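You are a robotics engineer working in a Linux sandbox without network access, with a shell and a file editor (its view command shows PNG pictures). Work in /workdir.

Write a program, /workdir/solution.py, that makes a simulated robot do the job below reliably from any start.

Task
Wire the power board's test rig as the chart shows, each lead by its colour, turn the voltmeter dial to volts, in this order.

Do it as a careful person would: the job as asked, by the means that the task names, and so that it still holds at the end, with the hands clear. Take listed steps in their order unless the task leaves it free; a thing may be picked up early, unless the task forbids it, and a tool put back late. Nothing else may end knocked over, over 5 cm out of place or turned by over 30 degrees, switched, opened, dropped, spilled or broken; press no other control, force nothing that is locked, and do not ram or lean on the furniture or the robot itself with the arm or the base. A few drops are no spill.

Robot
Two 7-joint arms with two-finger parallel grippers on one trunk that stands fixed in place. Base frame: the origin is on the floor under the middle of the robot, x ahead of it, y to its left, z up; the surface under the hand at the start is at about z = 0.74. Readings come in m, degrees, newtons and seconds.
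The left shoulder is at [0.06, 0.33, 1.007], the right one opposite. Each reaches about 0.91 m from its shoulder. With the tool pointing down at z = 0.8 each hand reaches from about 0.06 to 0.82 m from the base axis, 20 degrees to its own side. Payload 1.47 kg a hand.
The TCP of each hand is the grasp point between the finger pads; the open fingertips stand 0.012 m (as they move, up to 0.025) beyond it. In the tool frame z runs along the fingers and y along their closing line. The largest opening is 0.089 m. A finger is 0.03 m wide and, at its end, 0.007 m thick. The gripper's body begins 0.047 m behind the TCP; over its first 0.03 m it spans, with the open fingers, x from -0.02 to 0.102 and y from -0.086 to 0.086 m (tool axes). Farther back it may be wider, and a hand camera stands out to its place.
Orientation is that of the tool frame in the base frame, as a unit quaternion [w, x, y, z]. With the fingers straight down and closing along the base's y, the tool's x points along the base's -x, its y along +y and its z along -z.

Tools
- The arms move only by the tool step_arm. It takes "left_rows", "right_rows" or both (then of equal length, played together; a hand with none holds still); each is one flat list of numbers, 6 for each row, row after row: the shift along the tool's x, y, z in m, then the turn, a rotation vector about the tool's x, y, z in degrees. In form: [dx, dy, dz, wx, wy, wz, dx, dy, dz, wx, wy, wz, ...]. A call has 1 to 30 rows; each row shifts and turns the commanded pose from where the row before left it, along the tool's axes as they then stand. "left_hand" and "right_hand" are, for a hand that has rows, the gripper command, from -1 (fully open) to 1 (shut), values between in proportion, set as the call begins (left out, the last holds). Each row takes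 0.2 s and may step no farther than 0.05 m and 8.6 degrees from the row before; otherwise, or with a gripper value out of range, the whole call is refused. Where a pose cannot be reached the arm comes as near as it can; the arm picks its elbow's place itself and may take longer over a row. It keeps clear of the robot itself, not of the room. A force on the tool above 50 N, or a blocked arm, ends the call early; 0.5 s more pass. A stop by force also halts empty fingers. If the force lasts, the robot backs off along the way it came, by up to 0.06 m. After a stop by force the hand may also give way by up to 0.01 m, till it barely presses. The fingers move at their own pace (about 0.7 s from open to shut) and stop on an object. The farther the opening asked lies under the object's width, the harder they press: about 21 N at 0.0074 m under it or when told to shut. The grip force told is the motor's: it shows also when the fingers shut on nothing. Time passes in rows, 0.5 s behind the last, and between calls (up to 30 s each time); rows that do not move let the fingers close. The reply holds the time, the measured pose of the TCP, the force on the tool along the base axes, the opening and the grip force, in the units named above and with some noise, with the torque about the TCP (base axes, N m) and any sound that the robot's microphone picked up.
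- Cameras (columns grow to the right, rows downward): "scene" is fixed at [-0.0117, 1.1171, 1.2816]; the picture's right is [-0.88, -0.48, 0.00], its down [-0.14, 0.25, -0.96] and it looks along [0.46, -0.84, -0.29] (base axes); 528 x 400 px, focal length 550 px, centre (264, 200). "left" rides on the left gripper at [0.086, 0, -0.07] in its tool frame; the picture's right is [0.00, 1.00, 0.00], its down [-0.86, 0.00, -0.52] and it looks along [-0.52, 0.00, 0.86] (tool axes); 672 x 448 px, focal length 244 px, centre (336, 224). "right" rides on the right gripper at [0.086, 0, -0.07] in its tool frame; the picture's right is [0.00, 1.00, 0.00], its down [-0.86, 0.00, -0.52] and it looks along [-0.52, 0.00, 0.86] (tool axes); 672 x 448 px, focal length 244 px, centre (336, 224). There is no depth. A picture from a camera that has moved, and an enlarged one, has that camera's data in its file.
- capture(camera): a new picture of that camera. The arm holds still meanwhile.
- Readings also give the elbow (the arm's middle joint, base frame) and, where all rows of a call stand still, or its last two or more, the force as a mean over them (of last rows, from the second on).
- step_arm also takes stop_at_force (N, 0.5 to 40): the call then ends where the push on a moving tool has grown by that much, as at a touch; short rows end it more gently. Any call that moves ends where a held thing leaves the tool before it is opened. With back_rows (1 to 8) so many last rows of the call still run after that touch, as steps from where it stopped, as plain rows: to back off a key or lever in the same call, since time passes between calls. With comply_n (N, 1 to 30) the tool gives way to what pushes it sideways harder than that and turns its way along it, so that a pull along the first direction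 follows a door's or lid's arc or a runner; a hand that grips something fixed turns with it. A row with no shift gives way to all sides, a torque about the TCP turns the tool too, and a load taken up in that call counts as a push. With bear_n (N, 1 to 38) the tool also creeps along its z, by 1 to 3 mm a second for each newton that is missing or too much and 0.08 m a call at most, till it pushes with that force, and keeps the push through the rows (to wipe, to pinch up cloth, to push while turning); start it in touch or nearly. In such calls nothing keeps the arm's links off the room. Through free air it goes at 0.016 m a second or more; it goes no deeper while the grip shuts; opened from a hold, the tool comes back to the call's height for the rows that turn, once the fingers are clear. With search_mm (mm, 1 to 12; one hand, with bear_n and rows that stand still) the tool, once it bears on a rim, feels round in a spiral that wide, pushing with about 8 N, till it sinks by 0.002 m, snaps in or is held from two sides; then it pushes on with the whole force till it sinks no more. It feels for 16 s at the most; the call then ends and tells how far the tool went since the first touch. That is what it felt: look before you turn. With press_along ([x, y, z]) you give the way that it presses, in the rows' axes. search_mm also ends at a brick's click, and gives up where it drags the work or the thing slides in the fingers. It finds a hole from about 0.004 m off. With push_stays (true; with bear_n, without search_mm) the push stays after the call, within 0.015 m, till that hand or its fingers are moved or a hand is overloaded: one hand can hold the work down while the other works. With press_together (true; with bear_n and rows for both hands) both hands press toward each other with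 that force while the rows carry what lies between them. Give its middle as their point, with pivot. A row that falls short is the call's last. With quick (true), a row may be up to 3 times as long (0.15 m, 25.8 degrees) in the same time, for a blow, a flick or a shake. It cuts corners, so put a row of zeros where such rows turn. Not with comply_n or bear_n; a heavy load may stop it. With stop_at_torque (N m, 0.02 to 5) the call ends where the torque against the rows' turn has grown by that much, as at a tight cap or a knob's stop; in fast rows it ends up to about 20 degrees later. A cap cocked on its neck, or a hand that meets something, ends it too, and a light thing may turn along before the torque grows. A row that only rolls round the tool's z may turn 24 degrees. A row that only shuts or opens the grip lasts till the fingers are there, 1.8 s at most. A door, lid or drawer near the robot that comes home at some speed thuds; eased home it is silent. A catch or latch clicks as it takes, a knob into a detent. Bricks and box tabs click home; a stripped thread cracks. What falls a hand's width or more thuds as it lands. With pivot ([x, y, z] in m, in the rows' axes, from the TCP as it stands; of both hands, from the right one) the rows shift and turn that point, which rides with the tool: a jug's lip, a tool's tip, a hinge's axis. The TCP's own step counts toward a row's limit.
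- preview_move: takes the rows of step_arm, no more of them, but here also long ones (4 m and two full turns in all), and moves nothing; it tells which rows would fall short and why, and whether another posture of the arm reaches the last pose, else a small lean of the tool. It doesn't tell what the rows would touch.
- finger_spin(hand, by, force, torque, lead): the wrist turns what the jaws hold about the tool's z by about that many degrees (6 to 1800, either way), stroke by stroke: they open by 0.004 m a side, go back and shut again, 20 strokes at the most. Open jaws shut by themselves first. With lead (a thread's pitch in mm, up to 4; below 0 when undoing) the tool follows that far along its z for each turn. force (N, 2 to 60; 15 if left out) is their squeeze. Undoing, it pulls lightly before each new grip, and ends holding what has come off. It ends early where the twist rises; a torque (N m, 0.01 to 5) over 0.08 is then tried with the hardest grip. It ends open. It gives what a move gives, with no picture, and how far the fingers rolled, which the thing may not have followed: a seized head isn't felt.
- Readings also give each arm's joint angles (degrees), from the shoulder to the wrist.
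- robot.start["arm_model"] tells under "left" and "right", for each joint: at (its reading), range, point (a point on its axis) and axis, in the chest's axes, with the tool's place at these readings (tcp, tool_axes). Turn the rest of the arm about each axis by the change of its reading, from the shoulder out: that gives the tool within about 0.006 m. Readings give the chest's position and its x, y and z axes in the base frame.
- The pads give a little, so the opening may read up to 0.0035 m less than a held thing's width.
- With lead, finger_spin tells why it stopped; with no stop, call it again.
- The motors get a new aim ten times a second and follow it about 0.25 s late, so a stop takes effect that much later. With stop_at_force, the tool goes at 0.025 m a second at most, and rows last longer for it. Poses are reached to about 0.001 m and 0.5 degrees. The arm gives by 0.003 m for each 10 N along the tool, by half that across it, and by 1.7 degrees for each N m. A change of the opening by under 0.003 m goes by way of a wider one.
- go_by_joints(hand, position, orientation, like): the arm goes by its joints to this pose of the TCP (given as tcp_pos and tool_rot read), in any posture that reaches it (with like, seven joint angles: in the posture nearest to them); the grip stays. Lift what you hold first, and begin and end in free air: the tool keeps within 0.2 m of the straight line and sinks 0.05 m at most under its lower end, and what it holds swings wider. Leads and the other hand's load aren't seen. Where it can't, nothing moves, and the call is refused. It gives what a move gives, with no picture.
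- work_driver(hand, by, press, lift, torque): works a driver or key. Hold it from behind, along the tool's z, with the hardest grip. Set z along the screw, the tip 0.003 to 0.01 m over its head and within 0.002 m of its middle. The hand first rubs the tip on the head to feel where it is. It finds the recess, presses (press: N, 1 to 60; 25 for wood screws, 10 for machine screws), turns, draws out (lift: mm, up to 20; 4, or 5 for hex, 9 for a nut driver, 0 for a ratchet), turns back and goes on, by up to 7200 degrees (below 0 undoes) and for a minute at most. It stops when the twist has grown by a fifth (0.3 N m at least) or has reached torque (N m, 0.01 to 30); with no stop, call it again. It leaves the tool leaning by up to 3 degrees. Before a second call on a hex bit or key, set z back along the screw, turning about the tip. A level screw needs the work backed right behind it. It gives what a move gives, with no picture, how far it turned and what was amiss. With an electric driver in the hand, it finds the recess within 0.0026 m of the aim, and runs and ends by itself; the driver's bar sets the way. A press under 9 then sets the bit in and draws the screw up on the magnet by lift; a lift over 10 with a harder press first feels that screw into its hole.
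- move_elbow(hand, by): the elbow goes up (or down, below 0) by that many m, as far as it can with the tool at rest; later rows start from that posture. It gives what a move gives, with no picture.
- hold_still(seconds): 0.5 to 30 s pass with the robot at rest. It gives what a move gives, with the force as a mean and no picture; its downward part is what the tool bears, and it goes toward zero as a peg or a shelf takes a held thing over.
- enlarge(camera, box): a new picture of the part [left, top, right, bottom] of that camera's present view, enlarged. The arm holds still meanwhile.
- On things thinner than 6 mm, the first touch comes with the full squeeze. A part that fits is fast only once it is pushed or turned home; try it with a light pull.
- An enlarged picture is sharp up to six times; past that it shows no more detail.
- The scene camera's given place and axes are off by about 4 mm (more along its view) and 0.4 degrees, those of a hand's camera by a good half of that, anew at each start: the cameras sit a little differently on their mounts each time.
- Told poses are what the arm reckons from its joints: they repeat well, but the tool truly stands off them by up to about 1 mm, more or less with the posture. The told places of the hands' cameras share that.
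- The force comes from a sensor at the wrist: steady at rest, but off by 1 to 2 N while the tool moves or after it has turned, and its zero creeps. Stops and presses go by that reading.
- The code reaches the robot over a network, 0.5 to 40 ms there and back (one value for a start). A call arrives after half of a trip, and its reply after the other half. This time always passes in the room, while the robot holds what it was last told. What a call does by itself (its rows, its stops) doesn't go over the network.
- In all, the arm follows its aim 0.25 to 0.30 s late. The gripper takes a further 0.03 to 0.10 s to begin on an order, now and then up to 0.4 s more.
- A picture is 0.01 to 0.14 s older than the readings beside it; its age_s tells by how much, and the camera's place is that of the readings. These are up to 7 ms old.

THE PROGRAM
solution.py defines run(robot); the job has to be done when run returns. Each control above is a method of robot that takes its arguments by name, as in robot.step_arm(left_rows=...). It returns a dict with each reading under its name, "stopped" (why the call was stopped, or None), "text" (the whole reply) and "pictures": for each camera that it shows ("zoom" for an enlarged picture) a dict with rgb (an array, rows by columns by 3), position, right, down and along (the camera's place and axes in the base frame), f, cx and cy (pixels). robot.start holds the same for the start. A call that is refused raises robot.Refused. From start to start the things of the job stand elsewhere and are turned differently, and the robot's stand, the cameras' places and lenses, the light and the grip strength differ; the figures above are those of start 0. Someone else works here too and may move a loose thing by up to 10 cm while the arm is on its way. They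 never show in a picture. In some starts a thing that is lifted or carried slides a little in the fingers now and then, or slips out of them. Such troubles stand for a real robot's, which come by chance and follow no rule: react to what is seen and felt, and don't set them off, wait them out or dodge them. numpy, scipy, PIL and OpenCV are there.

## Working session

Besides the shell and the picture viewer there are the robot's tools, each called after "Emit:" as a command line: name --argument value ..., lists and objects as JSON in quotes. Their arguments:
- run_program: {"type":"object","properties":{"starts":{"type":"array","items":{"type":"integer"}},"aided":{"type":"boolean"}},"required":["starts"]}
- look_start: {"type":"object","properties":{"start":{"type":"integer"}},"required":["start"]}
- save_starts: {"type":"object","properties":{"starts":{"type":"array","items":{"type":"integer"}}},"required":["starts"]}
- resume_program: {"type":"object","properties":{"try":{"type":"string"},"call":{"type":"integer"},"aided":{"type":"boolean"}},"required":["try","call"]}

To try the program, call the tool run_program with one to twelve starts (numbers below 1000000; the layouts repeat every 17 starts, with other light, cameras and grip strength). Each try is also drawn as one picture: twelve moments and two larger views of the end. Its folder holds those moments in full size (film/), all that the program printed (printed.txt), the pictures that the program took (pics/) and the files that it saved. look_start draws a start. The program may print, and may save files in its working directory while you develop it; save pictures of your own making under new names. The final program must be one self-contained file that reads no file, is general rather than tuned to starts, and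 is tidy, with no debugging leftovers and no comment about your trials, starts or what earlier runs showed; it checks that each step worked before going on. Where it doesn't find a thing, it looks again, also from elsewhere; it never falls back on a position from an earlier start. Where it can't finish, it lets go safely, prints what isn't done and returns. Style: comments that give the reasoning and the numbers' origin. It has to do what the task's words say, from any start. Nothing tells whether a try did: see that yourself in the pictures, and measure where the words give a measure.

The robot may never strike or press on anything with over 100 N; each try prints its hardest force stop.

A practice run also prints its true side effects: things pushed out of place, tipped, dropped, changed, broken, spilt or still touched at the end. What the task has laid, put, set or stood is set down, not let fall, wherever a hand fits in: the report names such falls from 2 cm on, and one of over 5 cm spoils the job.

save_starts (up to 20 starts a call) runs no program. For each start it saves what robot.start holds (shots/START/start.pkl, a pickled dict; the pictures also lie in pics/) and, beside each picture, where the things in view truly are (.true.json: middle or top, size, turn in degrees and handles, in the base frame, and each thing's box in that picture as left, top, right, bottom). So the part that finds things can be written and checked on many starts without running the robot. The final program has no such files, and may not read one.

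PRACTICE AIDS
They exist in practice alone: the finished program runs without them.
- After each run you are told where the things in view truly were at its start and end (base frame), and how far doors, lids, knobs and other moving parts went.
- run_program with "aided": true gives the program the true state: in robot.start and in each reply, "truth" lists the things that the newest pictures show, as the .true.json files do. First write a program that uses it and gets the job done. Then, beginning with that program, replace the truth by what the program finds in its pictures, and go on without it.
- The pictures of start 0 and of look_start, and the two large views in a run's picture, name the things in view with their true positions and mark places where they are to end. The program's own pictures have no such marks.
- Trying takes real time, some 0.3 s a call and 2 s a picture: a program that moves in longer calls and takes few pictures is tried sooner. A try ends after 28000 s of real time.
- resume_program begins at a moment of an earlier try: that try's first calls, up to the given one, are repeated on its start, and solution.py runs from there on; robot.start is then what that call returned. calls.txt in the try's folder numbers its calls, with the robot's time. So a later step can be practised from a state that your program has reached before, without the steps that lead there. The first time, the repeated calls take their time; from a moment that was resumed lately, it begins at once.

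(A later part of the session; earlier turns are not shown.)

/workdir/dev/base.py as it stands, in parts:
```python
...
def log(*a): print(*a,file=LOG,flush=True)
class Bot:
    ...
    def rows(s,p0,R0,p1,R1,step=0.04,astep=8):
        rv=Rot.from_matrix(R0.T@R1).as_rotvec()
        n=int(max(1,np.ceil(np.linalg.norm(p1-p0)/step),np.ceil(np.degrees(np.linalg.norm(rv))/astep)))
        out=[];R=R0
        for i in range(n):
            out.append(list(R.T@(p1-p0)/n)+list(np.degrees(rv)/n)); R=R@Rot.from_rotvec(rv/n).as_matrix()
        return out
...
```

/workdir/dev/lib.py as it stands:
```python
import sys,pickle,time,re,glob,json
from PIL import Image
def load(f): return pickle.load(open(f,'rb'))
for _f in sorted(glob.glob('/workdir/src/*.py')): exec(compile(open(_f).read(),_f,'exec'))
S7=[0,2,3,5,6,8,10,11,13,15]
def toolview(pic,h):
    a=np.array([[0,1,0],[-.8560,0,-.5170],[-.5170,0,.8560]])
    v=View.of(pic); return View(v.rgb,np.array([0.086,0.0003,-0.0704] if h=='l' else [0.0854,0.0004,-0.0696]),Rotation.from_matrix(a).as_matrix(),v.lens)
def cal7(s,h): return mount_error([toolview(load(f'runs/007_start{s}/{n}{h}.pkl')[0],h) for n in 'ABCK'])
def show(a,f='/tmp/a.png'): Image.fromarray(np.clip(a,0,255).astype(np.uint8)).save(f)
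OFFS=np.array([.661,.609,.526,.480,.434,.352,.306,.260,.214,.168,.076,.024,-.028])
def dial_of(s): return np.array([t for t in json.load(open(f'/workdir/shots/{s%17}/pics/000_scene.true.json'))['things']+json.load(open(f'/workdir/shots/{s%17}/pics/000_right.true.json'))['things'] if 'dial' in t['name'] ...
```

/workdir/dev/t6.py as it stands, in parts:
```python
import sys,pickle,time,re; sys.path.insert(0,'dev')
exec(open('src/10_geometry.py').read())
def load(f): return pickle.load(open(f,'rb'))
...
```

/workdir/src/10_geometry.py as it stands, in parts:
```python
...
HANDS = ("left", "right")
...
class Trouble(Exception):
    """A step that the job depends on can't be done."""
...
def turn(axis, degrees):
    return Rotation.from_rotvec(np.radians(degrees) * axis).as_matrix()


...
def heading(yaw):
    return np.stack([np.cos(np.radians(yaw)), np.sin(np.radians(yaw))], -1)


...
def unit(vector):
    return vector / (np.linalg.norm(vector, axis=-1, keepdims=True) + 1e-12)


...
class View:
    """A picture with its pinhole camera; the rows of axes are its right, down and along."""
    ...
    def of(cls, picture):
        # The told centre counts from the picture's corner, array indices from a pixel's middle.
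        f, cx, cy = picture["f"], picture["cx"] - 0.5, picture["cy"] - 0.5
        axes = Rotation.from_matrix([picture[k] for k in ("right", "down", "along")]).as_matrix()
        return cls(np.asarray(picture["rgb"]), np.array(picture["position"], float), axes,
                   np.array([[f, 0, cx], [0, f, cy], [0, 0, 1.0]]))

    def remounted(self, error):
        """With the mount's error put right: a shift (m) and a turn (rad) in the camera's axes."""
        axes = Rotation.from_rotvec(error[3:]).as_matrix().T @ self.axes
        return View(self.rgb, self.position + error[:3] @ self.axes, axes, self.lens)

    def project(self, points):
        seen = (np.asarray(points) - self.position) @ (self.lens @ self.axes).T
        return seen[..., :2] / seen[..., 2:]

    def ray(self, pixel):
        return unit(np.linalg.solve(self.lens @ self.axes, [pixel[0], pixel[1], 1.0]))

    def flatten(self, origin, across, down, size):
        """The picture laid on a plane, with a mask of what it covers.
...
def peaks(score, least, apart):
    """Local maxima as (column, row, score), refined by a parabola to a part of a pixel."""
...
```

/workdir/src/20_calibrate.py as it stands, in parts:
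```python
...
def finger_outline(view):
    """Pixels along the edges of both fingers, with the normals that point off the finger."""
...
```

View /tmp/a.png

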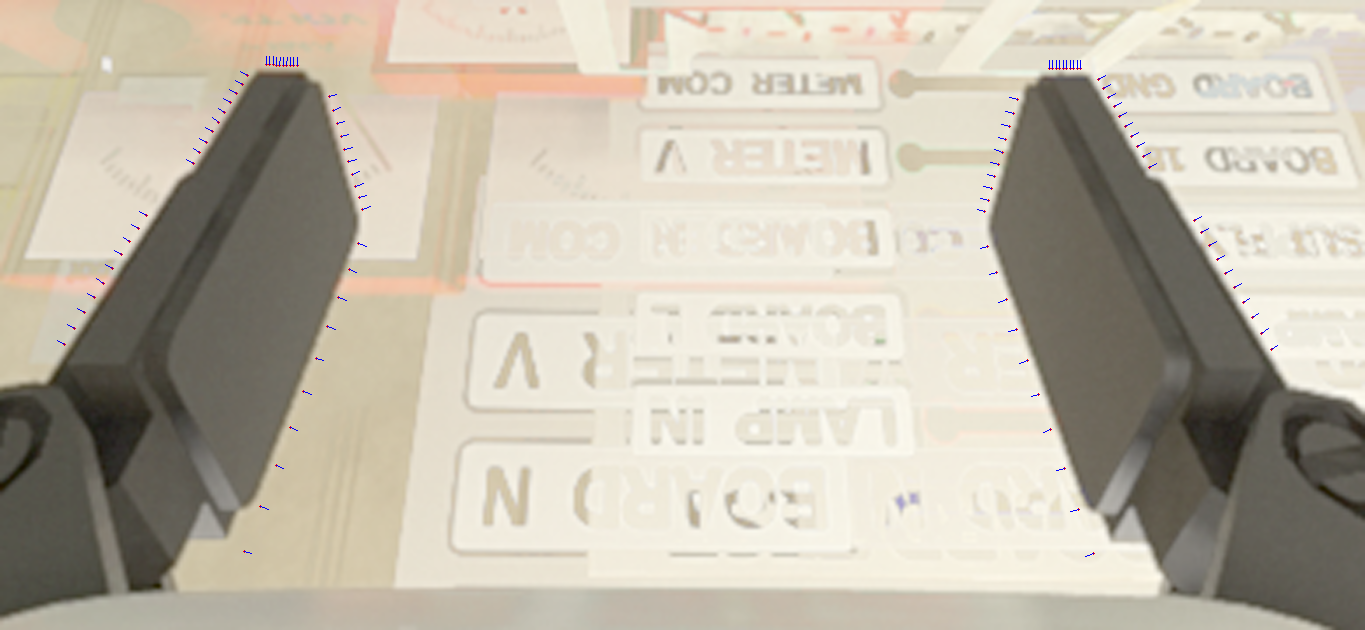

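```bash
cd /workdir && cat > src/30_rig.py <<'E'


# ---------------------------------------------------------------- the rig
# The rig frame has the row of sockets along its y, centred, and x = 0 in their faces; z is the base's.

SOCKET_RADIUS = 0.009   # the black disc round each hole
SOCKET_HEIGHT = 0.042   # of the holes over the table, as the boxes are built


def discs_on_plane(view, x, y_range, z_range, pixel):
    """Black discs of a socket's size on an upright plane, as rows of (x, y, z, score)."""
    origin = np.array([x, y_range[1], z_range[1]])
    size = int((y_range[1] - y_range[0]) / pixel), int((z_range[1] - z_range[0]) / pixel)
    flat, seen = view.flatten(origin, -Y * pixel, -Z * pixel, size)
    half = int(0.012 / pixel)
    radius = np.hypot(*np.mgrid[-half:half + 1, -half:half + 1])
    disc = np.clip(radius - SOCKET_RADIUS / pixel + 0.5, 0, 1).astype(np.float32)
    grey = flat.max(2)
    score = cv2.matchTemplate(grey, disc, cv2.TM_CCOEFF_NORMED)
    inside, outside = (cv2.matchTemplate(grey, k / k.sum(), cv2.TM_CCORR) for k in (1 - disc, disc))
    whole = cv2.erode(seen.astype(np.uint8), np.ones(disc.shape, np.uint8))[half:-half, half:-half] > 0
    score[~whole | (inside > 0.75 * outside)] = 0
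    return np.array([[x, origin[1] - (u + half) * pixel, origin[2] - (v + half) * pixel, s]
                     for u, v, s in peaks(score, 0.6, 2 * half + 1)]).reshape(-1, 4)


def find_socket_row(views):
    """Rough places of the sockets from two views, by trying planes over the arms' whole reach."""
    matches = []
    for x in np.arange(0.40, 0.90, 0.005):
        a, b = (discs_on_plane(v, x, (-0.7, 0.7), (0.68, 0.92), 0.0015) for v in views)
        gap = np.linalg.norm(a[:, None, :3] - b[None, :, :3], axis=2)
        matches += [(a[i] + b[j]) / 2 for i, j in np.argwhere(gap < 0.003)]
    matches, best = np.array(matches).reshape(-1, 4), np.zeros((0, 4))
    for yaw, anchor in itertools.product(np.arange(-20, 20.1, 1.0), matches):
        in_row = matches[(np.abs((matches - anchor)[:, :2] @ heading(yaw)) < 0.004)
                         & (np.abs(matches[:, 2] - anchor[2]) < 0.004)]
        in_row = in_row[np.argsort(in_row[:, 1])]
        in_row = in_row[np.r_[True, np.diff(in_row[:, 1]) > 0.02]]
        if len(in_row) > len(best):
            best = in_row
    return best[:, :3]


def row_frame(sockets):
    """Origin and yaw of the frame that a row of sockets spans."""
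    slope, x = np.polyfit(sockets[:, 1], sockets[:, 0], 1)
    y = (sockets[:, 1].min() + sockets[:, 1].max()) / 2
    return np.array([x + slope * y, y, 0.0]), -np.degrees(np.arctan(slope))


def measure_sockets(views, height):
    """The sockets from left to right, each where the rays of all views that show it meet."""
    sightings = [(disc[:3], view) for view in views
                 for disc in discs_on_plane(view, 0.0, (-0.55, 0.55), (height - 0.02, height + 0.02), 0.0005)
                 if disc[3] > 0.7 and unit(disc[:3] - view.position)[0] > 0.55]
    sightings.sort(key=lambda s: -s[0][1])
    breaks = [i for i in range(1, len(sightings)) if sightings[i - 1][0][1] - sightings[i][0][1] > 0.015]
    sockets = []
    for first, last in zip([0] + breaks, breaks + [len(sightings)]):
        if last - first < 2:
            continue
        # A weak pull to the plane x = 0 settles rays that are nearly parallel.
        weight, total = np.diag([0.5, 0.0, 0.0]), np.zeros(3)
        for point, view in sightings[first:last]:
            ray = point - view.position
            across = (np.eye(3) - np.outer(unit(ray), unit(ray))) / (ray @ ray)
            weight, total = weight + across, total + across @ point
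        sockets.append(np.linalg.solve(weight, total))
    return np.array(sockets).reshape(-1, 3)
E
cat > dev/t8.py <<'E'
exec(open('dev/lib.py').read())
from scipy.sparse import lil_matrix
data=[]
for s in S7:
    D=dial_of(s); S=np.array([[D[0]-.04,D[1]+o,0.782] for o in OFFS])
    for h in 'lr':
        obs=[]
        for n in ['B'+h,'C'+h,'B'+h+'z','C'+h+'z','A'+h,'S'+h+'z']:
            v=View.of(load(f'runs/007_start{s}/{n}.pkl')[0])
            for d in discs_on_plane(v,S[0,0],(S[-1,1]-.03,S[0,1]+.03),(0.755,0.81),0.0005):
                k=np.argmin(np.linalg.norm(S-d[:3],axis=1))
                if np.linalg.norm(S[k]-d[:3])<0.015 and d[3]>0.72 and unit(d[:3]-v.position)[0]>0.5: obs.append((View(None,v.position,v.axes,v.lens),k,v.project(d[:3]),n))
        tv=[toolview(load(f'runs/007_start{s}/{n}{h}.pkl')[0],h) for n in 'ABCK']
        data.append(dict(s=s,h=h,S=S,obs=obs,grey=np.max([v.rgb.max(2) for v in tv],0).astype(float),tv=View(None,tv[0].position,tv[0].axes,tv[0].lens)))
        def res(p):
            return np.r_[np.concatenate([(v.remounted(p).project(S[k])-uv)*np.linalg.norm(S[k]-v.position)/v.lens[0,0]/0.001 for v,k,uv,n in obs]),p/np.array([.004]*3+[.005]*3)]
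        f=optimize.least_squares(res,np.zeros(6),x_scale=.001,loss='soft_l1')
        data[-1]['e']=f.x
        print(s,h,len(obs),np.round(f.x[:3]*1000,1),np.round(np.degrees(f.x[3:]),2),np.round(np.std(f.fun),2))
pickle.dump([{k:(v if k not in('obs','tv') else ([(o[0].position,o[0].axes,o[0].lens,*o[1:]) for o in v] if k=='obs' else (v.position,v.axes,v.lens))) for k,v in d.items()} for d in data],open('/tmp/cal.pkl','wb'))
E
time python dev/t8.py
```

```text
0 l 49 [-0.1  0.8  1.7] [-0.    0.07 -0.05] 0.23
0 r 49 [ 1.1 -1.3 -2.7] [-0.16  0.02 -0.24] 0.4
2 l 48 [ 2.2 -0.6 -0.7] [ 0.1   0.08 -0.13] 0.24
2 r 47 [ 1.  -0.5  3.9] [-0.18 -0.11 -0.2 ] 0.36
3 l 49 [-0.3  3.7 -4.8] [-0.11 -0.14 -0.  ] 0.35
3 r 49 [ 0.8 -1.4 -3.9] [0.33 0.2  0.03] 0.38
5 l 51 [-1.1 -1.7 -1.6] [ 0.22 -0.4   0.07] 0.3
5 r 49 [-1.   1.4 -0.4] [-0.02  0.01 -0.1 ] 0.32
6 l 47 [ 3.  -1.2  8.3] [-0.06 -0.26 -0.08] 0.33
6 r 49 [ 3.6 -0.2  4.3] [ 0.01 -0.06 -0.1 ] 0.33
8 l 50 [-0.1 -1.2 -1.7] [-0.03 -0.13 -0.04] 0.29
8 r 49 [ 0.1  0.9 -3.5] [-0.22  0.01 -0.13] 0.35
10 l 48 [ 4.   1.  -0.9] [ 0.25  0.07 -0.06] 0.36
10 r 49 [-0.4 -0.1 -4. ] [-0.01 -0.23 -0.04] 0.29
11 l 49 [-1.2 -3.4 -5.9] [0.02 0.13 0.32] 0.56
11 r 49 [ 0.9 -0.2  3.5] [ 0.23 -0.09  0.  ] 0.33
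13 l 48 [ 1.  -0.3  2.8] [0.05 0.22 0.01] 0.27
13 r 49 [-1.7  1.8  0.8] [ 0.22 -0.29  0.  ] 0.43
15 l 49 [2.  0.6 0.1] [-0.07 -0.06 -0.07] 0.46
15 r 49 [-2.2  1.3  2.5] [-0.03 -0.06  0.38] 0.51
real	0m5.384s
user	0m5.282s
sys	0m0.407s
```

```bash
cd /workdir && cat > dev/t9.py <<'E'
exec(open('dev/lib.py').read())
data=load('/tmp/cal.pkl')
def model(m):
    g,zp,b,zt,t1,t2,a,g2=m
    return np.array([[[a,g+0.0075,zt],[a,g+0.0035,zt]],[[0.009,g2,zp],[-0.011,g2,zp]],[[-b,g,0.006],[-b,g,-0.022]],[[a,t2,-0.024],[a,t2,-0.011]],[[a,t1,-0.004],[a,t1,0.009]]])
m0=np.array([.0443,.0105,.014,.012,.0535,.055,.015,.0443]); m=m0.copy()
E=np.array([np.r_[d['e'],0] for d in data])
for it,reach in enumerate([5,3,2.5]):
    FINGER_EDGES=model(m)
    for d,e in zip(data,E):
        told=View(None,*d['tv']); d['told']=told
        pixels,normals=finger_outline(told.remounted(e[:6])); steps=np.linspace(-reach,reach,33)
        P=pixels[:,None]+steps[:,None]*normals[:,None]
        profile=ndimage.map_coordinates(d['grey'],[P[...,1],P[...,0]],order=1)
        rise=np.maximum(np.diff(profile,axis=1),0)**3+1e-9
        d['edges']=pixels+normals*((rise@(steps[1:]+steps[:-1])/2)/rise.sum(1))[:,None]; d['n']=normals
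        grp={}
        for p,a,l,k,uv,n in d['obs']: grp.setdefault(n,[View(None,p,a,l),[],[]]); grp[n][1].append(k); grp[n][2].append(uv)
        d['grp']=[(v,np.array(k),np.array(uv)) for v,k,uv in grp.values()]
    def res(x):
        global FINGER_EDGES
        m=x[:8]/1000; FINGER_EDGES=model(m); off=x[8:11]/1000; out=[(m-m0)/np.array([.0005,.002,.002,.002,.002,.002,.0005,.0005]),off/.0005]
        for d,e in zip(data,x[11:].reshape(-1,7)):
            e=e*np.array([.001]*6+[1])
            out.append((((finger_outline(d['told'].remounted(e[:6]))[0]-d['edges'])*d['n']).sum(1)+e[6])/0.4)
            for v,k,uv in d['grp']:
                S=d['S'][k]+off
                out.append(((v.remounted(e[:6]).project(S)-uv)*np.linalg.norm(S-v.position,axis=1)[:,None]/v.lens[0,0]/0.0015).ravel())
            out.append(e/np.array([.004]*3+[.005]*3+[0.3]))
        return np.concatenate(out)
    x=np.r_[m*1000,0,0,0,(E/np.array([.001]*6+[1])).ravel()]
    f=optimize.least_squares(res,x,loss='soft_l1',max_nfev=6)
    m=f.x[:8]/1000; E=f.x[11:].reshape(-1,7)*np.array([.001]*6+[1])
    print(np.round(f.x[:11],2),np.std(f.fun))
FINGER_EDGES=model(m)
print(np.round(FINGER_EDGES,5).tolist())
print(np.round(np.mean([(((finger_outline(d['told'].remounted(e[:6]))[0]-d['edges'])*d['n']).sum(1)+e[6]) for d,e in zip(data,E)],0).reshape(10,10),1))
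print(np.round(E*1000,1)[:,[0,1,2,3,4,5]].std(0),np.round(E[:,6],2))
E
time python dev/t9.py
```

```text
[ 4.443e+01  1.038e+01  1.399e+01  1.168e+01  5.318e+01  5.452e+01
  1.398e+01  4.459e+01 -3.000e-02 -4.000e-02 -2.000e-02] 2.769357504475163
[ 4.441e+01  1.041e+01  1.403e+01  1.167e+01  5.303e+01  5.468e+01
  1.395e+01  4.456e+01 -7.000e-02 -9.000e-02 -1.000e-02] 1.6173658949419094
[ 4.442e+01  1.042e+01  1.404e+01  1.174e+01  5.305e+01  5.449e+01
  1.387e+01  4.458e+01 -7.000e-02 -1.100e-01 -1.000e-02] 1.190407796696045
[[[0.01387, 0.05192, 0.01174], [0.01387, 0.04792, 0.01174]], [[0.009, 0.04458, 0.01042], [-0.011, 0.04458, 0.01042]], [[-0.01404, 0.04442, 0.006], [-0.01404, 0.04442, -0.022]], [[0.01387, 0.05449, -0.024], [0.01387, 0.05449, -0.011]], [[0.01387, 0.05305, -0.004], [0.01387, 0.05305, 0.009]]]
[[ 0.1  0.1  0.1  0.1  0.1  0.1  0.1  0.1  0.1  0.2]
 [-0.  -0.  -0.   0.  -0.  -0.   0.   0.   0.   0. ]
 [ 0.   0.1  0.1  0.   0.   0.   0.   0.   0.1  0.1]
 [ 0.8  0.7  0.8  0.7  0.8  0.8  0.7  0.8  0.9  0.8]
 [ 0.1  0.1  0.1  0.1  0.1  0.1  0.1  0.2  0.2  0.1]
 [ 0.1  0.1  0.  -0.  -0.  -0.  -0.   0.   0.1  0.1]
 [-0.1 -0.1 -0.1  0.  -0.   0.2  0.   0.2  0.   0. ]
 [ 0.  -0.   0.1  0.1  0.1  0.2 -0.   0.1  0.  -0.1]
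 [ 0.7  0.8  0.7  0.7  0.7  0.6  0.7  0.8  0.7  1. ]
 [-0.1  0.   0.  -0.1  0.  -0.1 -0.1  0.   0.  -0.2]]
[1.44882711 1.30522029 3.46       2.60949708 2.74874517 2.50305314] [ 0.02 -0.3   0.03 -0.04 -0.04 -0.21 -0.09 -0.17  0.14 -0.16 -0.19 -0.07
  0.23 -0.06  0.43  0.04  0.2  -0.21 -0.18 -0.14]
real	0m14.545s
user	0m16.272s
sys	0m0.164s
```

```bash
cd /workdir && cat > src/20_calibrate.py <<'E'


# ---------------------------------------------------------------- camera mounts

# Straight edges of the wide open +y finger that the hand's camera sees against the background, in
# the tool frame, as measured on the gripper: its end, the pad's end, the pad's far side, its back.
FINGER_EDGES = np.array([
    [[0.01387, 0.05190, 0.01174], [0.01387, 0.04790, 0.01174]],
    [[0.00900, 0.04458, 0.01042], [-0.01100, 0.04458, 0.01042]],
    [[-0.01404, 0.04442, 0.00600], [-0.01404, 0.04442, -0.02200]],
    [[0.01387, 0.05305, -0.00400], [0.01387, 0.05305, 0.00900]]])


def mount_error(views):
    """How a hand's camera sits off its told place, from views of its own fingers (tool frame).

    The fingers are black, so the brightest of several pictures shows them on a clean ground."""
    grey = np.max([v.rgb.max(2) for v in views], 0).astype(float)
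    told = View(grey, np.mean([v.position for v in views], 0), views[0].axes, views[0].lens)
    edges = np.concatenate([FINGER_EDGES, FINGER_EDGES[:, ::-1] * [1, -1, 1]])
    points = np.linspace(edges[:, 0], edges[:, 1], 10, axis=1).reshape(-1, 3)
    along = unit(told.project(edges[:, 1]) - told.project(edges[:, 0]))
    outward = np.repeat(along[:, ::-1] * [-1, 1], 10, axis=0)

    def brightness(pixels):
        return ndimage.map_coordinates(grey, [pixels[..., 1], pixels[..., 0]], order=1, mode="nearest")

    # A first shift: the one that puts dark inside the outline and bright outside it.
    shifts = np.array(list(itertools.product(np.arange(-0.014, 0.0141, 0.001), repeat=3)))
    pixels = told.project(points - (shifts @ told.axes)[:, None])
    contrast = np.log((brightness(pixels + 2 * outward) + 20) / (brightness(pixels - 2 * outward) + 20))
    error = np.r_[shifts[contrast.mean(1).argmax()], 0, 0, 0]
    spread = np.array([0.004] * 3 + [np.radians(0.15)] * 3)    # the size that mount errors have
    for reach in (4.0, 2.5):
        pixels, steps = told.remounted(error).project(points), np.linspace(-reach, reach, 33)
        rise = np.diff(brightness(pixels[:, None] + steps[:, None] * outward[:, None]), axis=1)
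        rise = np.maximum(rise, 0) ** 3 + 1e-9
        found = pixels + outward * (rise @ (steps[1:] + steps[:-1]) / 2 / rise.sum(1))[:, None]

        def misfit(p):
            # The last unknown is how far blur and gamma move every edge outward.
            off = ((told.remounted(p[:6] * spread).project(points) - found) * outward).sum(1) + p[6]
            return np.r_[off / 0.5, p[:6]]

        fit = optimize.least_squares(misfit, np.r_[error / spread, 0], loss="soft_l1")
        error = fit.x[:6] * spread
    if np.median(np.abs(fit.fun)) > 1.0:
        raise Trouble("a hand's camera doesn't show its fingers clearly")
    return error
E
cat > dev/t10.py <<'E'
exec(open('dev/lib.py').read())
def inframe(v,o,yaw): R=turn(Z,yaw); return View(v.rgb,(v.position-o)@R,v.axes@R,v.lens)
CAL={}
for s in S7:
    t=time.time()
    D=dial_of(s); S=np.array([[D[0]-.04,D[1]+o,0.782] for o in OFFS])
    e={h:cal7(s,h) for h in 'lr'}; CAL[s]=e; t1=time.time()
    V=lambda n:View.of(load(f'runs/007_start{s}/{n}.pkl')[0]).remounted(e[n[1]])
    row=find_socket_row([V('Al'),V('Ar')]); t2=time.time()
    o,yaw=row_frame(row)
    so=measure_sockets([inframe(V(n),o,yaw) for n in ['Blz','Brz','Clz','Crz','Bl','Br','Cl','Cr']],np.median(row[:,2]))
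    so=so@turn(Z,yaw).T+o
    print(s,len(row),np.round(o,3),round(yaw,1),len(so),'t',round(t1-t,1),round(t2-t1,1),round(time.time()-t2,1))
    if len(so)==13: print('   mean',np.round((so-S).mean(0)*1000,1),'max',np.round(np.abs(so-S).max(0)*1000,1))
pickle.dump(CAL,open('dev/cal7.pkl','wb'))
E
time python dev/t10.py
```

```text
0 12 [0.595 0.057 0.   ] 0.0 13 t 1.3 4.3 0.2
   mean [-0.9 -0.5 -0.1] max [1.2 0.9 0.5]
2 10 [ 0.545 -0.059  0.   ] -0.0 13 t 0.8 3.9 0.2
   mean [-0.2 -0.  -0. ] max [0.7 0.6 0.3]
3 2 [ 0.72  -0.019  0.   ] 0.0 0 t 0.9 3.3 0.1
5 3 [ 0.754 -0.036  0.   ] -2.3 0 t 0.6 4.2 0.2
6 13 [ 0.695 -0.068  0.   ] -0.0 13 t 1.4 4.1 0.1
   mean [-0.4 -0.2 -0.3] max [0.7 0.6 0.6]
8 13 [ 0.595 -0.068  0.   ] 0.0 13 t 0.6 3.2 0.2
   mean [-0.8  0.5 -0.4] max [1.3 1.2 0.7]
10 5 [0.628 0.005 0.   ] -1.2 0 t 0.8 3.1 0.1
11 11 [ 0.645 -0.016  0.   ] 0.0 13 t 0.6 3.5 0.2
   mean [0.9 0.2 0.7] max [1.8 0.5 1.7]
13 13 [ 0.693 -0.065  0.   ] -0.5 13 t 0.9 3.1 0.1
   mean [-0.3  0.6  0.8] max [0.7 2.1 1.3]
15 12 [ 0.595 -0.094  0.   ] 0.0 13 t 0.6 2.8 0.1
   mean [-1.1  0.7 -0.5] max [1.5 1.8 0.9]
real	0m46.308s
user	0m50.140s
sys	0m2.557s
```

```bash
cd /workdir && cat > dev/t11.py <<'E'
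exec(open('dev/lib.py').read())
CAL=load('dev/cal7.pkl'); rows=[]
for s in [3,5,10,15]:
    D=dial_of(s)
    for n in ['Al','Ar']:
        v=View.of(load(f'runs/007_start{s}/{n}.pkl')[0]).remounted(CAL[s][n[1]])
        rows.append(v.flatten(np.array([D[0]-.04,D[1]+.70,0.83]),-Y*.0006,-Z*.0006,(1300,110))[0])
        print(s,n,np.round(discs_on_plane(v,D[0]-.04,(-.7,.7),(.77-.02,.81),.0015)[:,3],2))
for s,n in [(0,'Blz'),(15,'Blz'),(5,'Brz'),(11,'Brz')]:
    D=dial_of(s);v=View.of(load(f'runs/007_start{s}/{n}.pkl')[0]).remounted(CAL[s][n[1]])
    rows.append(v.flatten(np.array([D[0]-.04,D[1]+(.60 if n[1]=='l' else .35),0.835]),-Y*.0003,-Z*.0003,(1300,220))[0])
show(np.vstack(rows))
E
python dev/t11.py
```

```text
3 Al [0.95 0.93 0.92 0.93 0.92 0.94 0.94 0.93 0.93 0.93 0.94 0.94 0.95]
3 Ar [0.9  0.92 0.93 0.92 0.95 0.91 0.91 0.94 0.93 0.95 0.94 0.95 0.94]
5 Al [0.89 0.9  0.9  0.93 0.91 0.93 0.92 0.92 0.91 0.91 0.9  0.92 0.91]
5 Ar [0.92 0.91 0.95 0.95 0.94 0.92 0.93 0.93 0.92 0.93 0.95 0.95 0.94]
10 Al [0.93 0.94 0.92 0.94 0.91 0.93 0.94 0.95 0.95 0.96 0.95 0.96 0.96]
10 Ar [0.92 0.94 0.94 0.95 0.94 0.95 0.95 0.96 0.95 0.94 0.93 0.93 0.95]
15 Al [0.94 0.94 0.95 0.95 0.95 0.94 0.94 0.93 0.94 0.94 0.94 0.93 0.94]
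15 Ar [0.93 0.95 0.94 0.94 0.93 0.95 0.95 0.95 0.93 0.94 0.94 0.95 0.94]
```

View /tmp/a.png

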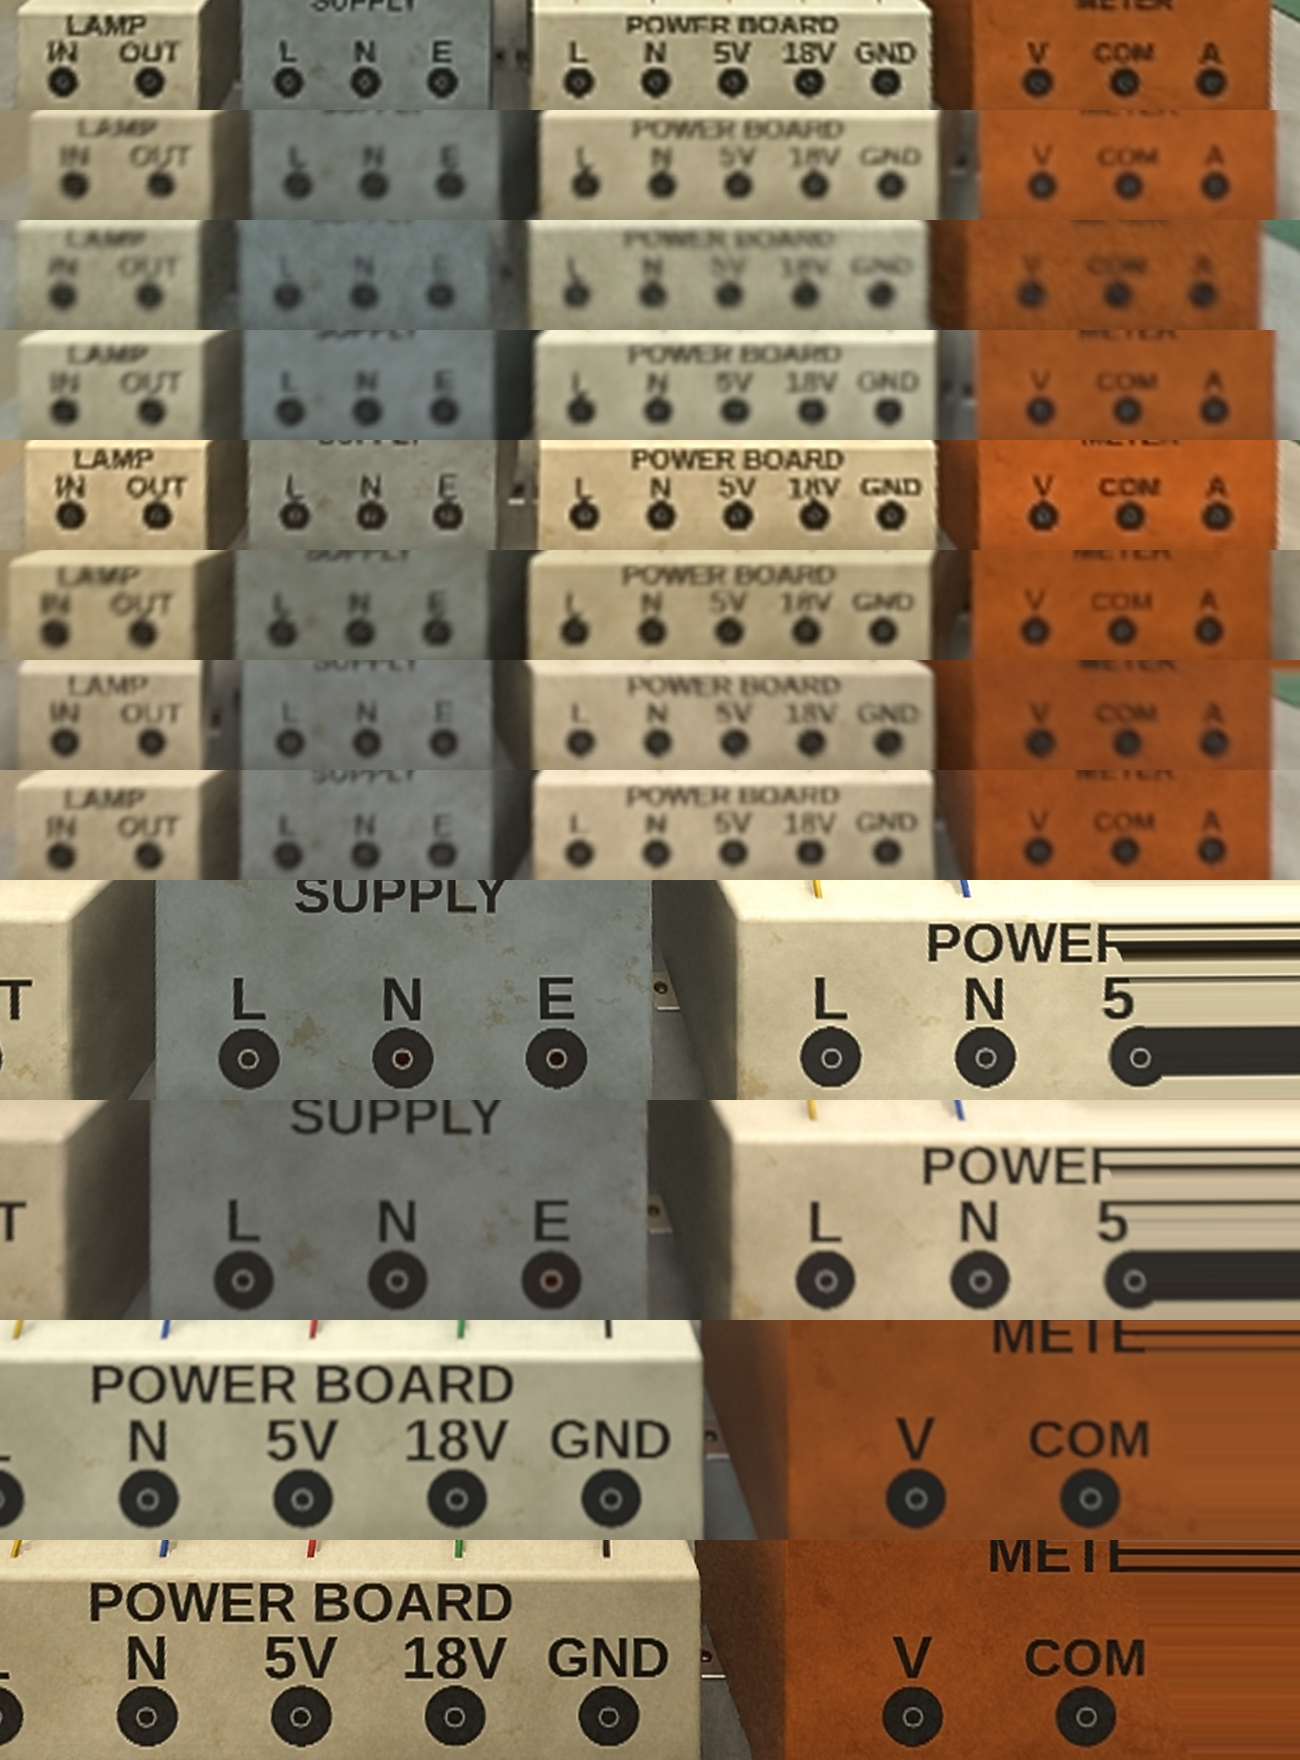

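```bash
cd /workdir && cat > dev/t11.py <<'E'
exec(open('dev/lib.py').read())
CAL=load('dev/cal7.pkl'); rows=[]
for s,n in [(0,'Klz'),(0,'Krz'),(15,'Klz'),(11,'Klz')]:
    D=dial_of(s);v=View.of(load(f'runs/007_start{s}/{n}.pkl')[0]).remounted(CAL[s][n[1]])
    a,m=v.flatten(np.array([D[0]-.04+.19,D[1]+.317+.35,1.26]),-Y*.001,-Z*.001,(700,430)); rows.append(a*m[...,None])
d=[]
for s,n in [(0,'d0'),(0,'d1'),(5,'d0'),(5,'d1')]:
    D=dial_of(s);v=View.of(load(f'runs/007_start{s}/{n}.pkl')[0]).remounted(CAL[s]['r'])
    a,m=v.flatten(np.array([D[0]+.07,D[1]+.105,0.84]),-Y*.0005,-X*.0005,(350,260)); d.append(a*m[...,None])
show(np.vstack([np.hstack(rows[:2]),np.hstack(rows[2:]),np.hstack(d)]))
E
python dev/t11.py
```

```text
(no output)
```

View /tmp/a.png

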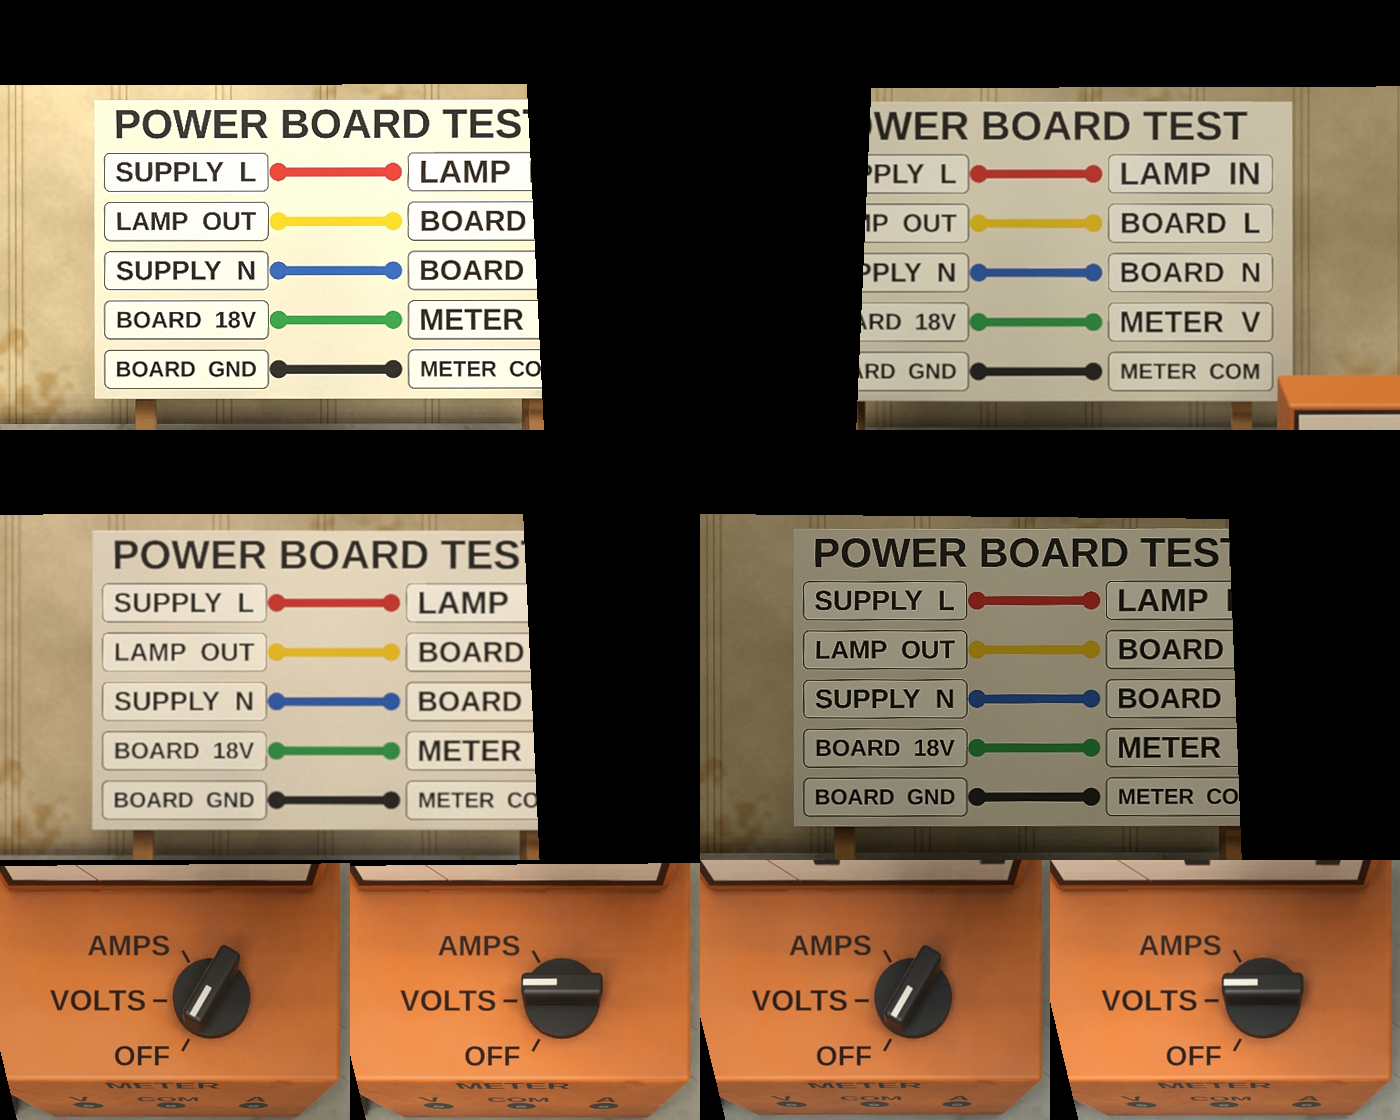

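```bash
cd /workdir && python - <<'E'
import re
p='src/10_geometry.py'; s=open(p).read()
s=s.replace('''    def project(self, points):''','''    def within(self, origin, axes):
        """The same view in a frame that has this origin and these axes (as columns)."""
        return View(self.rgb, (self.position - origin) @ axes, self.axes @ axes, self.lens)

    def project(self, points):''')
s=s.replace('''    def ray(self, pixel):
        return unit(np.linalg.solve(self.lens @ self.axes, [pixel[0], pixel[1], 1.0]))

''','''    def onto_level(self, points, z):
        """Where the lines of sight through these points meet the height z."""
        rays = points - self.position
        return self.position + rays * ((z - self.position[2]) / rays[..., 2])[..., None]

''')
open(p,'w').write(s)
E
cat > src/20_calibrate.py <<'E'


# ---------------------------------------------------------------- camera mounts

# Straight edges of the wide open +y finger that the hand's camera sees against the background, in
# the tool frame, as measured on the gripper: its end, the pad's end, the pad's far side, its back.
FINGER_EDGES = np.array([
    [[0.01387, 0.05190, 0.01174], [0.01387, 0.04790, 0.01174]],
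    [[0.00900, 0.04458, 0.01042], [-0.01100, 0.04458, 0.01042]],
    [[-0.01404, 0.04442, 0.00600], [-0.01404, 0.04442, -0.02200]],
    [[0.01387, 0.05305, -0.00400], [0.01387, 0.05305, 0.00900]]])
MOUNT_SPREAD = np.array([0.004] * 3 + [np.radians(0.2)] * 3)    # how far a camera may sit off


class Mount:
    """How a hand's camera sits off its told place, from views of its own fingers (tool frame).

    The fingers are black, so the brightest of several pictures shows them on a clean ground."""

    def __init__(self, views):
        grey = np.max([v.rgb.max(2) for v in views], 0).astype(float)
        self.told = View(grey, np.mean([v.position for v in views], 0), views[0].axes, views[0].lens)
        edges = np.concatenate([FINGER_EDGES, FINGER_EDGES[:, ::-1] * [1, -1, 1]])
        self.points = np.linspace(edges[:, 0], edges[:, 1], 10, axis=1).reshape(-1, 3)
        along = unit(self.told.project(edges[:, 1]) - self.told.project(edges[:, 0]))
        self.outward = out = np.repeat(along[:, ::-1] * [-1, 1], 10, axis=0)

        def brightness(pixels):
            return ndimage.map_coordinates(grey, [pixels[..., 1], pixels[..., 0]], order=1, mode="nearest")

        # A first shift: the one that puts dark inside the outline and bright outside it.
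        shifts = np.array(list(itertools.product(np.arange(-0.014, 0.0141, 0.001), repeat=3)))
        pixels = self.told.project(self.points - (shifts @ self.told.axes)[:, None])
        contrast = np.log((brightness(pixels + 2 * out) + 20) / (brightness(pixels - 2 * out) + 20))
        self.error = np.r_[shifts[contrast.mean(1).argmax()], 0, 0, 0]
        for reach in (4.0, 2.5):
            pixels, steps = self.camera().project(self.points), np.linspace(-reach, reach, 33)
            rise = np.diff(brightness(pixels[:, None] + steps[:, None] * out[:, None]), axis=1)
            rise = np.maximum(rise, 0) ** 3 + 1e-9
            self.found = pixels + out * (rise @ (steps[1:] + steps[:-1]) / 2 / rise.sum(1))[:, None]
            fit = optimize.least_squares(self.misfit, self.error, x_scale=MOUNT_SPREAD, loss="soft_l1")
            self.error = fit.x
        self.sure = np.median(np.abs(fit.fun)) < 0.6

    def camera(self):
        return self.told.remounted(self.error)

    def misfit(self, error):
        off = ((self.told.remounted(error).project(self.points) - self.found) * self.outward).sum(1)
        # Blur and gamma move all edges outward alike, and the ten points of an edge share its error.
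        return np.r_[(off - np.median(off)) / 0.7, error / MOUNT_SPREAD]
E
python - <<'E'
p='/workdir/src/30_rig.py'; s=open(p).read()
s=s[:s.index('def find_socket_row')]+'''def find_socket_row(views):
    """Rough places of the sockets from two views, by trying planes over the arms' whole reach."""
    matches = []
    for x in np.arange(0.40, 0.90, 0.005):
        a, b = (discs_on_plane(v, x, (-0.7, 0.7), (0.68, 0.92), 0.0015) for v in views)
        gap = np.abs(a[:, None] - b[None, :])
        matches += [(a[i] + b[j]) / 2 for i, j in np.argwhere((gap[..., 1] < 0.004) & (gap[..., 2] < 0.008))]
    matches, best = np.array(matches).reshape(-1, 4), np.zeros((0, 4))
    for yaw, anchor in itertools.product(sorted(range(-20, 21), key=abs), matches):
        in_row = matches[(np.abs((matches - anchor)[:, :2] @ heading(yaw)) < 0.006)
                         & (np.abs(matches[:, 2] - anchor[2]) < 0.005)]
        in_row = in_row[np.argsort(in_row[:, 1])]
        in_row = in_row[np.r_[True, np.diff(in_row[:, 1]) > 0.02]]
        if len(in_row) > len(best):
            best = in_row
    return best[:, :3]


def row_frame(sockets):
    """Origin and axes of the frame that a row of sockets spans."""
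    slope, x = np.polyfit(sockets[:, 1], sockets[:, 0], 1)
    y = (sockets[:, 1].min() + sockets[:, 1].max()) / 2
    return np.array([x + slope * y, y, 0.0]), turn(Z, -np.degrees(np.arctan(slope)))


def measure_sockets(shots, mounts, height):
    """The sockets from left to right, adjusted together with both mounts to all (hand, told view)."""
    sightings = []
    for number, (hand, told) in enumerate(shots):
        view = told.remounted(mounts[hand].error)
        sightings += [[number, *view.project(disc[:3]), *disc[:3]]
                      for disc in discs_on_plane(view, 0.0, (-0.6, 0.6), (height - 0.02, height + 0.02), 0.0005)
                      if disc[3] > 0.75 and unit(disc[:3] - view.position)[0] > 0.5]
    sightings = np.array(sorted(sightings, key=lambda s: -s[4])).reshape(-1, 6)
    groups = np.split(sightings, np.nonzero(np.diff(sightings[:, 4]) < -0.015)[0] + 1)
    groups = [g for g in groups if len(g) >= 3]
    if len(groups) < 4:
        return np.zeros((0, 3))
    sightings = np.vstack(groups)
    which = np.repeat(np.arange(len(groups)), [len(g) for g in groups])

    def misfit(p):
        errors, sockets = dict(zip(HANDS, p[:12].reshape(2, 6))), p[12:].reshape(-1, 3)
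        parts = [mounts[hand].misfit(errors[hand]) for hand in HANDS]
        for number, (hand, told) in enumerate(shots):
            mine = sightings[:, 0] == number
            points = sockets[which[mine]]
            metres = np.linalg.norm(points - told.position, axis=1)[:, None] / told.lens[0, 0]
            off = told.remounted(errors[hand]).project(points) - sightings[mine, 1:3]
            parts.append((off * metres / 0.001).ravel())     # the arm's own 1 mm is the noise here
        return np.concatenate(parts)

    start = np.r_[mounts["left"].error, mounts["right"].error, np.ravel([g[:, 3:].mean(0) for g in groups])]
    fit = optimize.least_squares(misfit, start, x_scale=0.001, loss="soft_l1", max_nfev=15).x
    mounts["left"].error, mounts["right"].error = fit[:6], fit[6:12]
    return fit[12:].reshape(-1, 3)
'''
open(p,'w').write(s)
p='/workdir/dev/lib.py'; s=open(p).read()
s=s.replace("return mount_error(","return Mount(")
open(p,'w').write(s)
E
cat > dev/t10.py <<'E'
exec(open('dev/lib.py').read())
CAL={}
for s in S7:
    t=time.time()
    D=dial_of(s); S=np.array([[D[0]-.04,D[1]+o,0.782] for o in OFFS])
    M={h:cal7(s,h[0]) for h in HANDS}; t1=time.time(); H={'l':'left','r':'right'}
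    T=lambda n:View.of(load(f'runs/007_start{s}/{n}.pkl')[0])
    row=find_socket_row([T(n).remounted(M[H[n[1]]].error) for n in('Al','Ar')]); t2=time.time()
    o,ax=row_frame(row)
    so=measure_sockets([(H[n[1]],T(n).within(o,ax)) for n in ['Blz','Brz','Clz','Crz','Bl','Br','Cl','Cr','Al','Ar']],M,np.median(row[:,2]))
    so=so@ax.T+o; CAL[s]={h[0]:M[h].error for h in HANDS}
    print(s,len(row),np.round(o,3),round(ax[0,1],3),len(so),'t',round(t1-t,1),round(t2-t1,1),round(time.time()-t2,1),[round(np.median(np.abs(M[h].misfit(M[h].error))),2) for h in HANDS],end='')
    if len(so)==13: print('   mean',np.round((so-S).mean(0)*1000,1),'max',np.round(np.abs(so-S).max(0)*1000,1))
pickle.dump(CAL,open('dev/cal7.pkl','wb'))
E
time python dev/t10.py
```

```text
0 13 [0.592 0.029 0.   ] -0.01 13 t 0.7 2.6 0.4 [np.float64(0.21), np.float64(0.15)]   mean [-0.6 -0.2 -0. ] max [1.  0.9 0.5]
2 13 [0.543 0.029 0.   ] -0.01 13 t 0.7 3.0 0.4 [np.float64(0.13), np.float64(0.13)]   mean [-0.1 -0.1  0.1] max [0.6 0.6 0.3]
3 13 [0.699 0.082 0.   ] 0.001 13 t 0.7 3.5 0.5 [np.float64(0.18), np.float64(0.09)]   mean [-0.5 -0.4  0.1] max [1.  0.9 0.4]
5 13 [0.697 0.032 0.   ] -0.01 13 t 0.8 3.0 0.6 [np.float64(0.14), np.float64(0.12)]   mean [-0.3 -0.6  0.4] max [0.8 1.  0.6]
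6 13 [ 0.693 -0.069  0.   ] -0.01 13 t 0.7 3.0 0.4 [np.float64(0.16), np.float64(0.19)]   mean [-0.3 -0.3 -0.3] max [0.8 0.7 0.6]
8 13 [ 0.593 -0.07   0.   ] -0.01 13 t 0.6 3.2 0.5 [np.float64(0.16), np.float64(0.14)]   mean [-0.6  0.5 -0.1] max [1.3 1.3 0.3]
10 13 [0.683 0.127 0.   ] -0.01 13 t 0.7 3.1 0.4 [np.float64(0.13), np.float64(0.11)]   mean [-1.4 -0.4  0.9] max [1.9 2.3 1.3]
11 13 [ 0.643 -0.069  0.   ] -0.01 13 t 0.6 2.9 0.4 [np.float64(0.25), np.float64(0.18)]   mean [0.7 0.2 0.4] max [1.4 0.5 1.4]
13 13 [ 0.69  -0.067  0.   ] -0.0 13 t 0.6 4.5 0.7 [np.float64(0.16), np.float64(0.09)]   mean [-0.1  0.7  0.1] max [0.7 1.7 0.5]
15 13 [ 0.593 -0.069  0.   ] -0.01 13 t 1.1 4.7 0.6 [np.float64(0.1), np.float64(0.24)]   mean [-1.2  0.9 -0.3] max [1.9 2.1 0.4]
real	0m46.056s
user	0m52.420s
sys	0m2.816s
```

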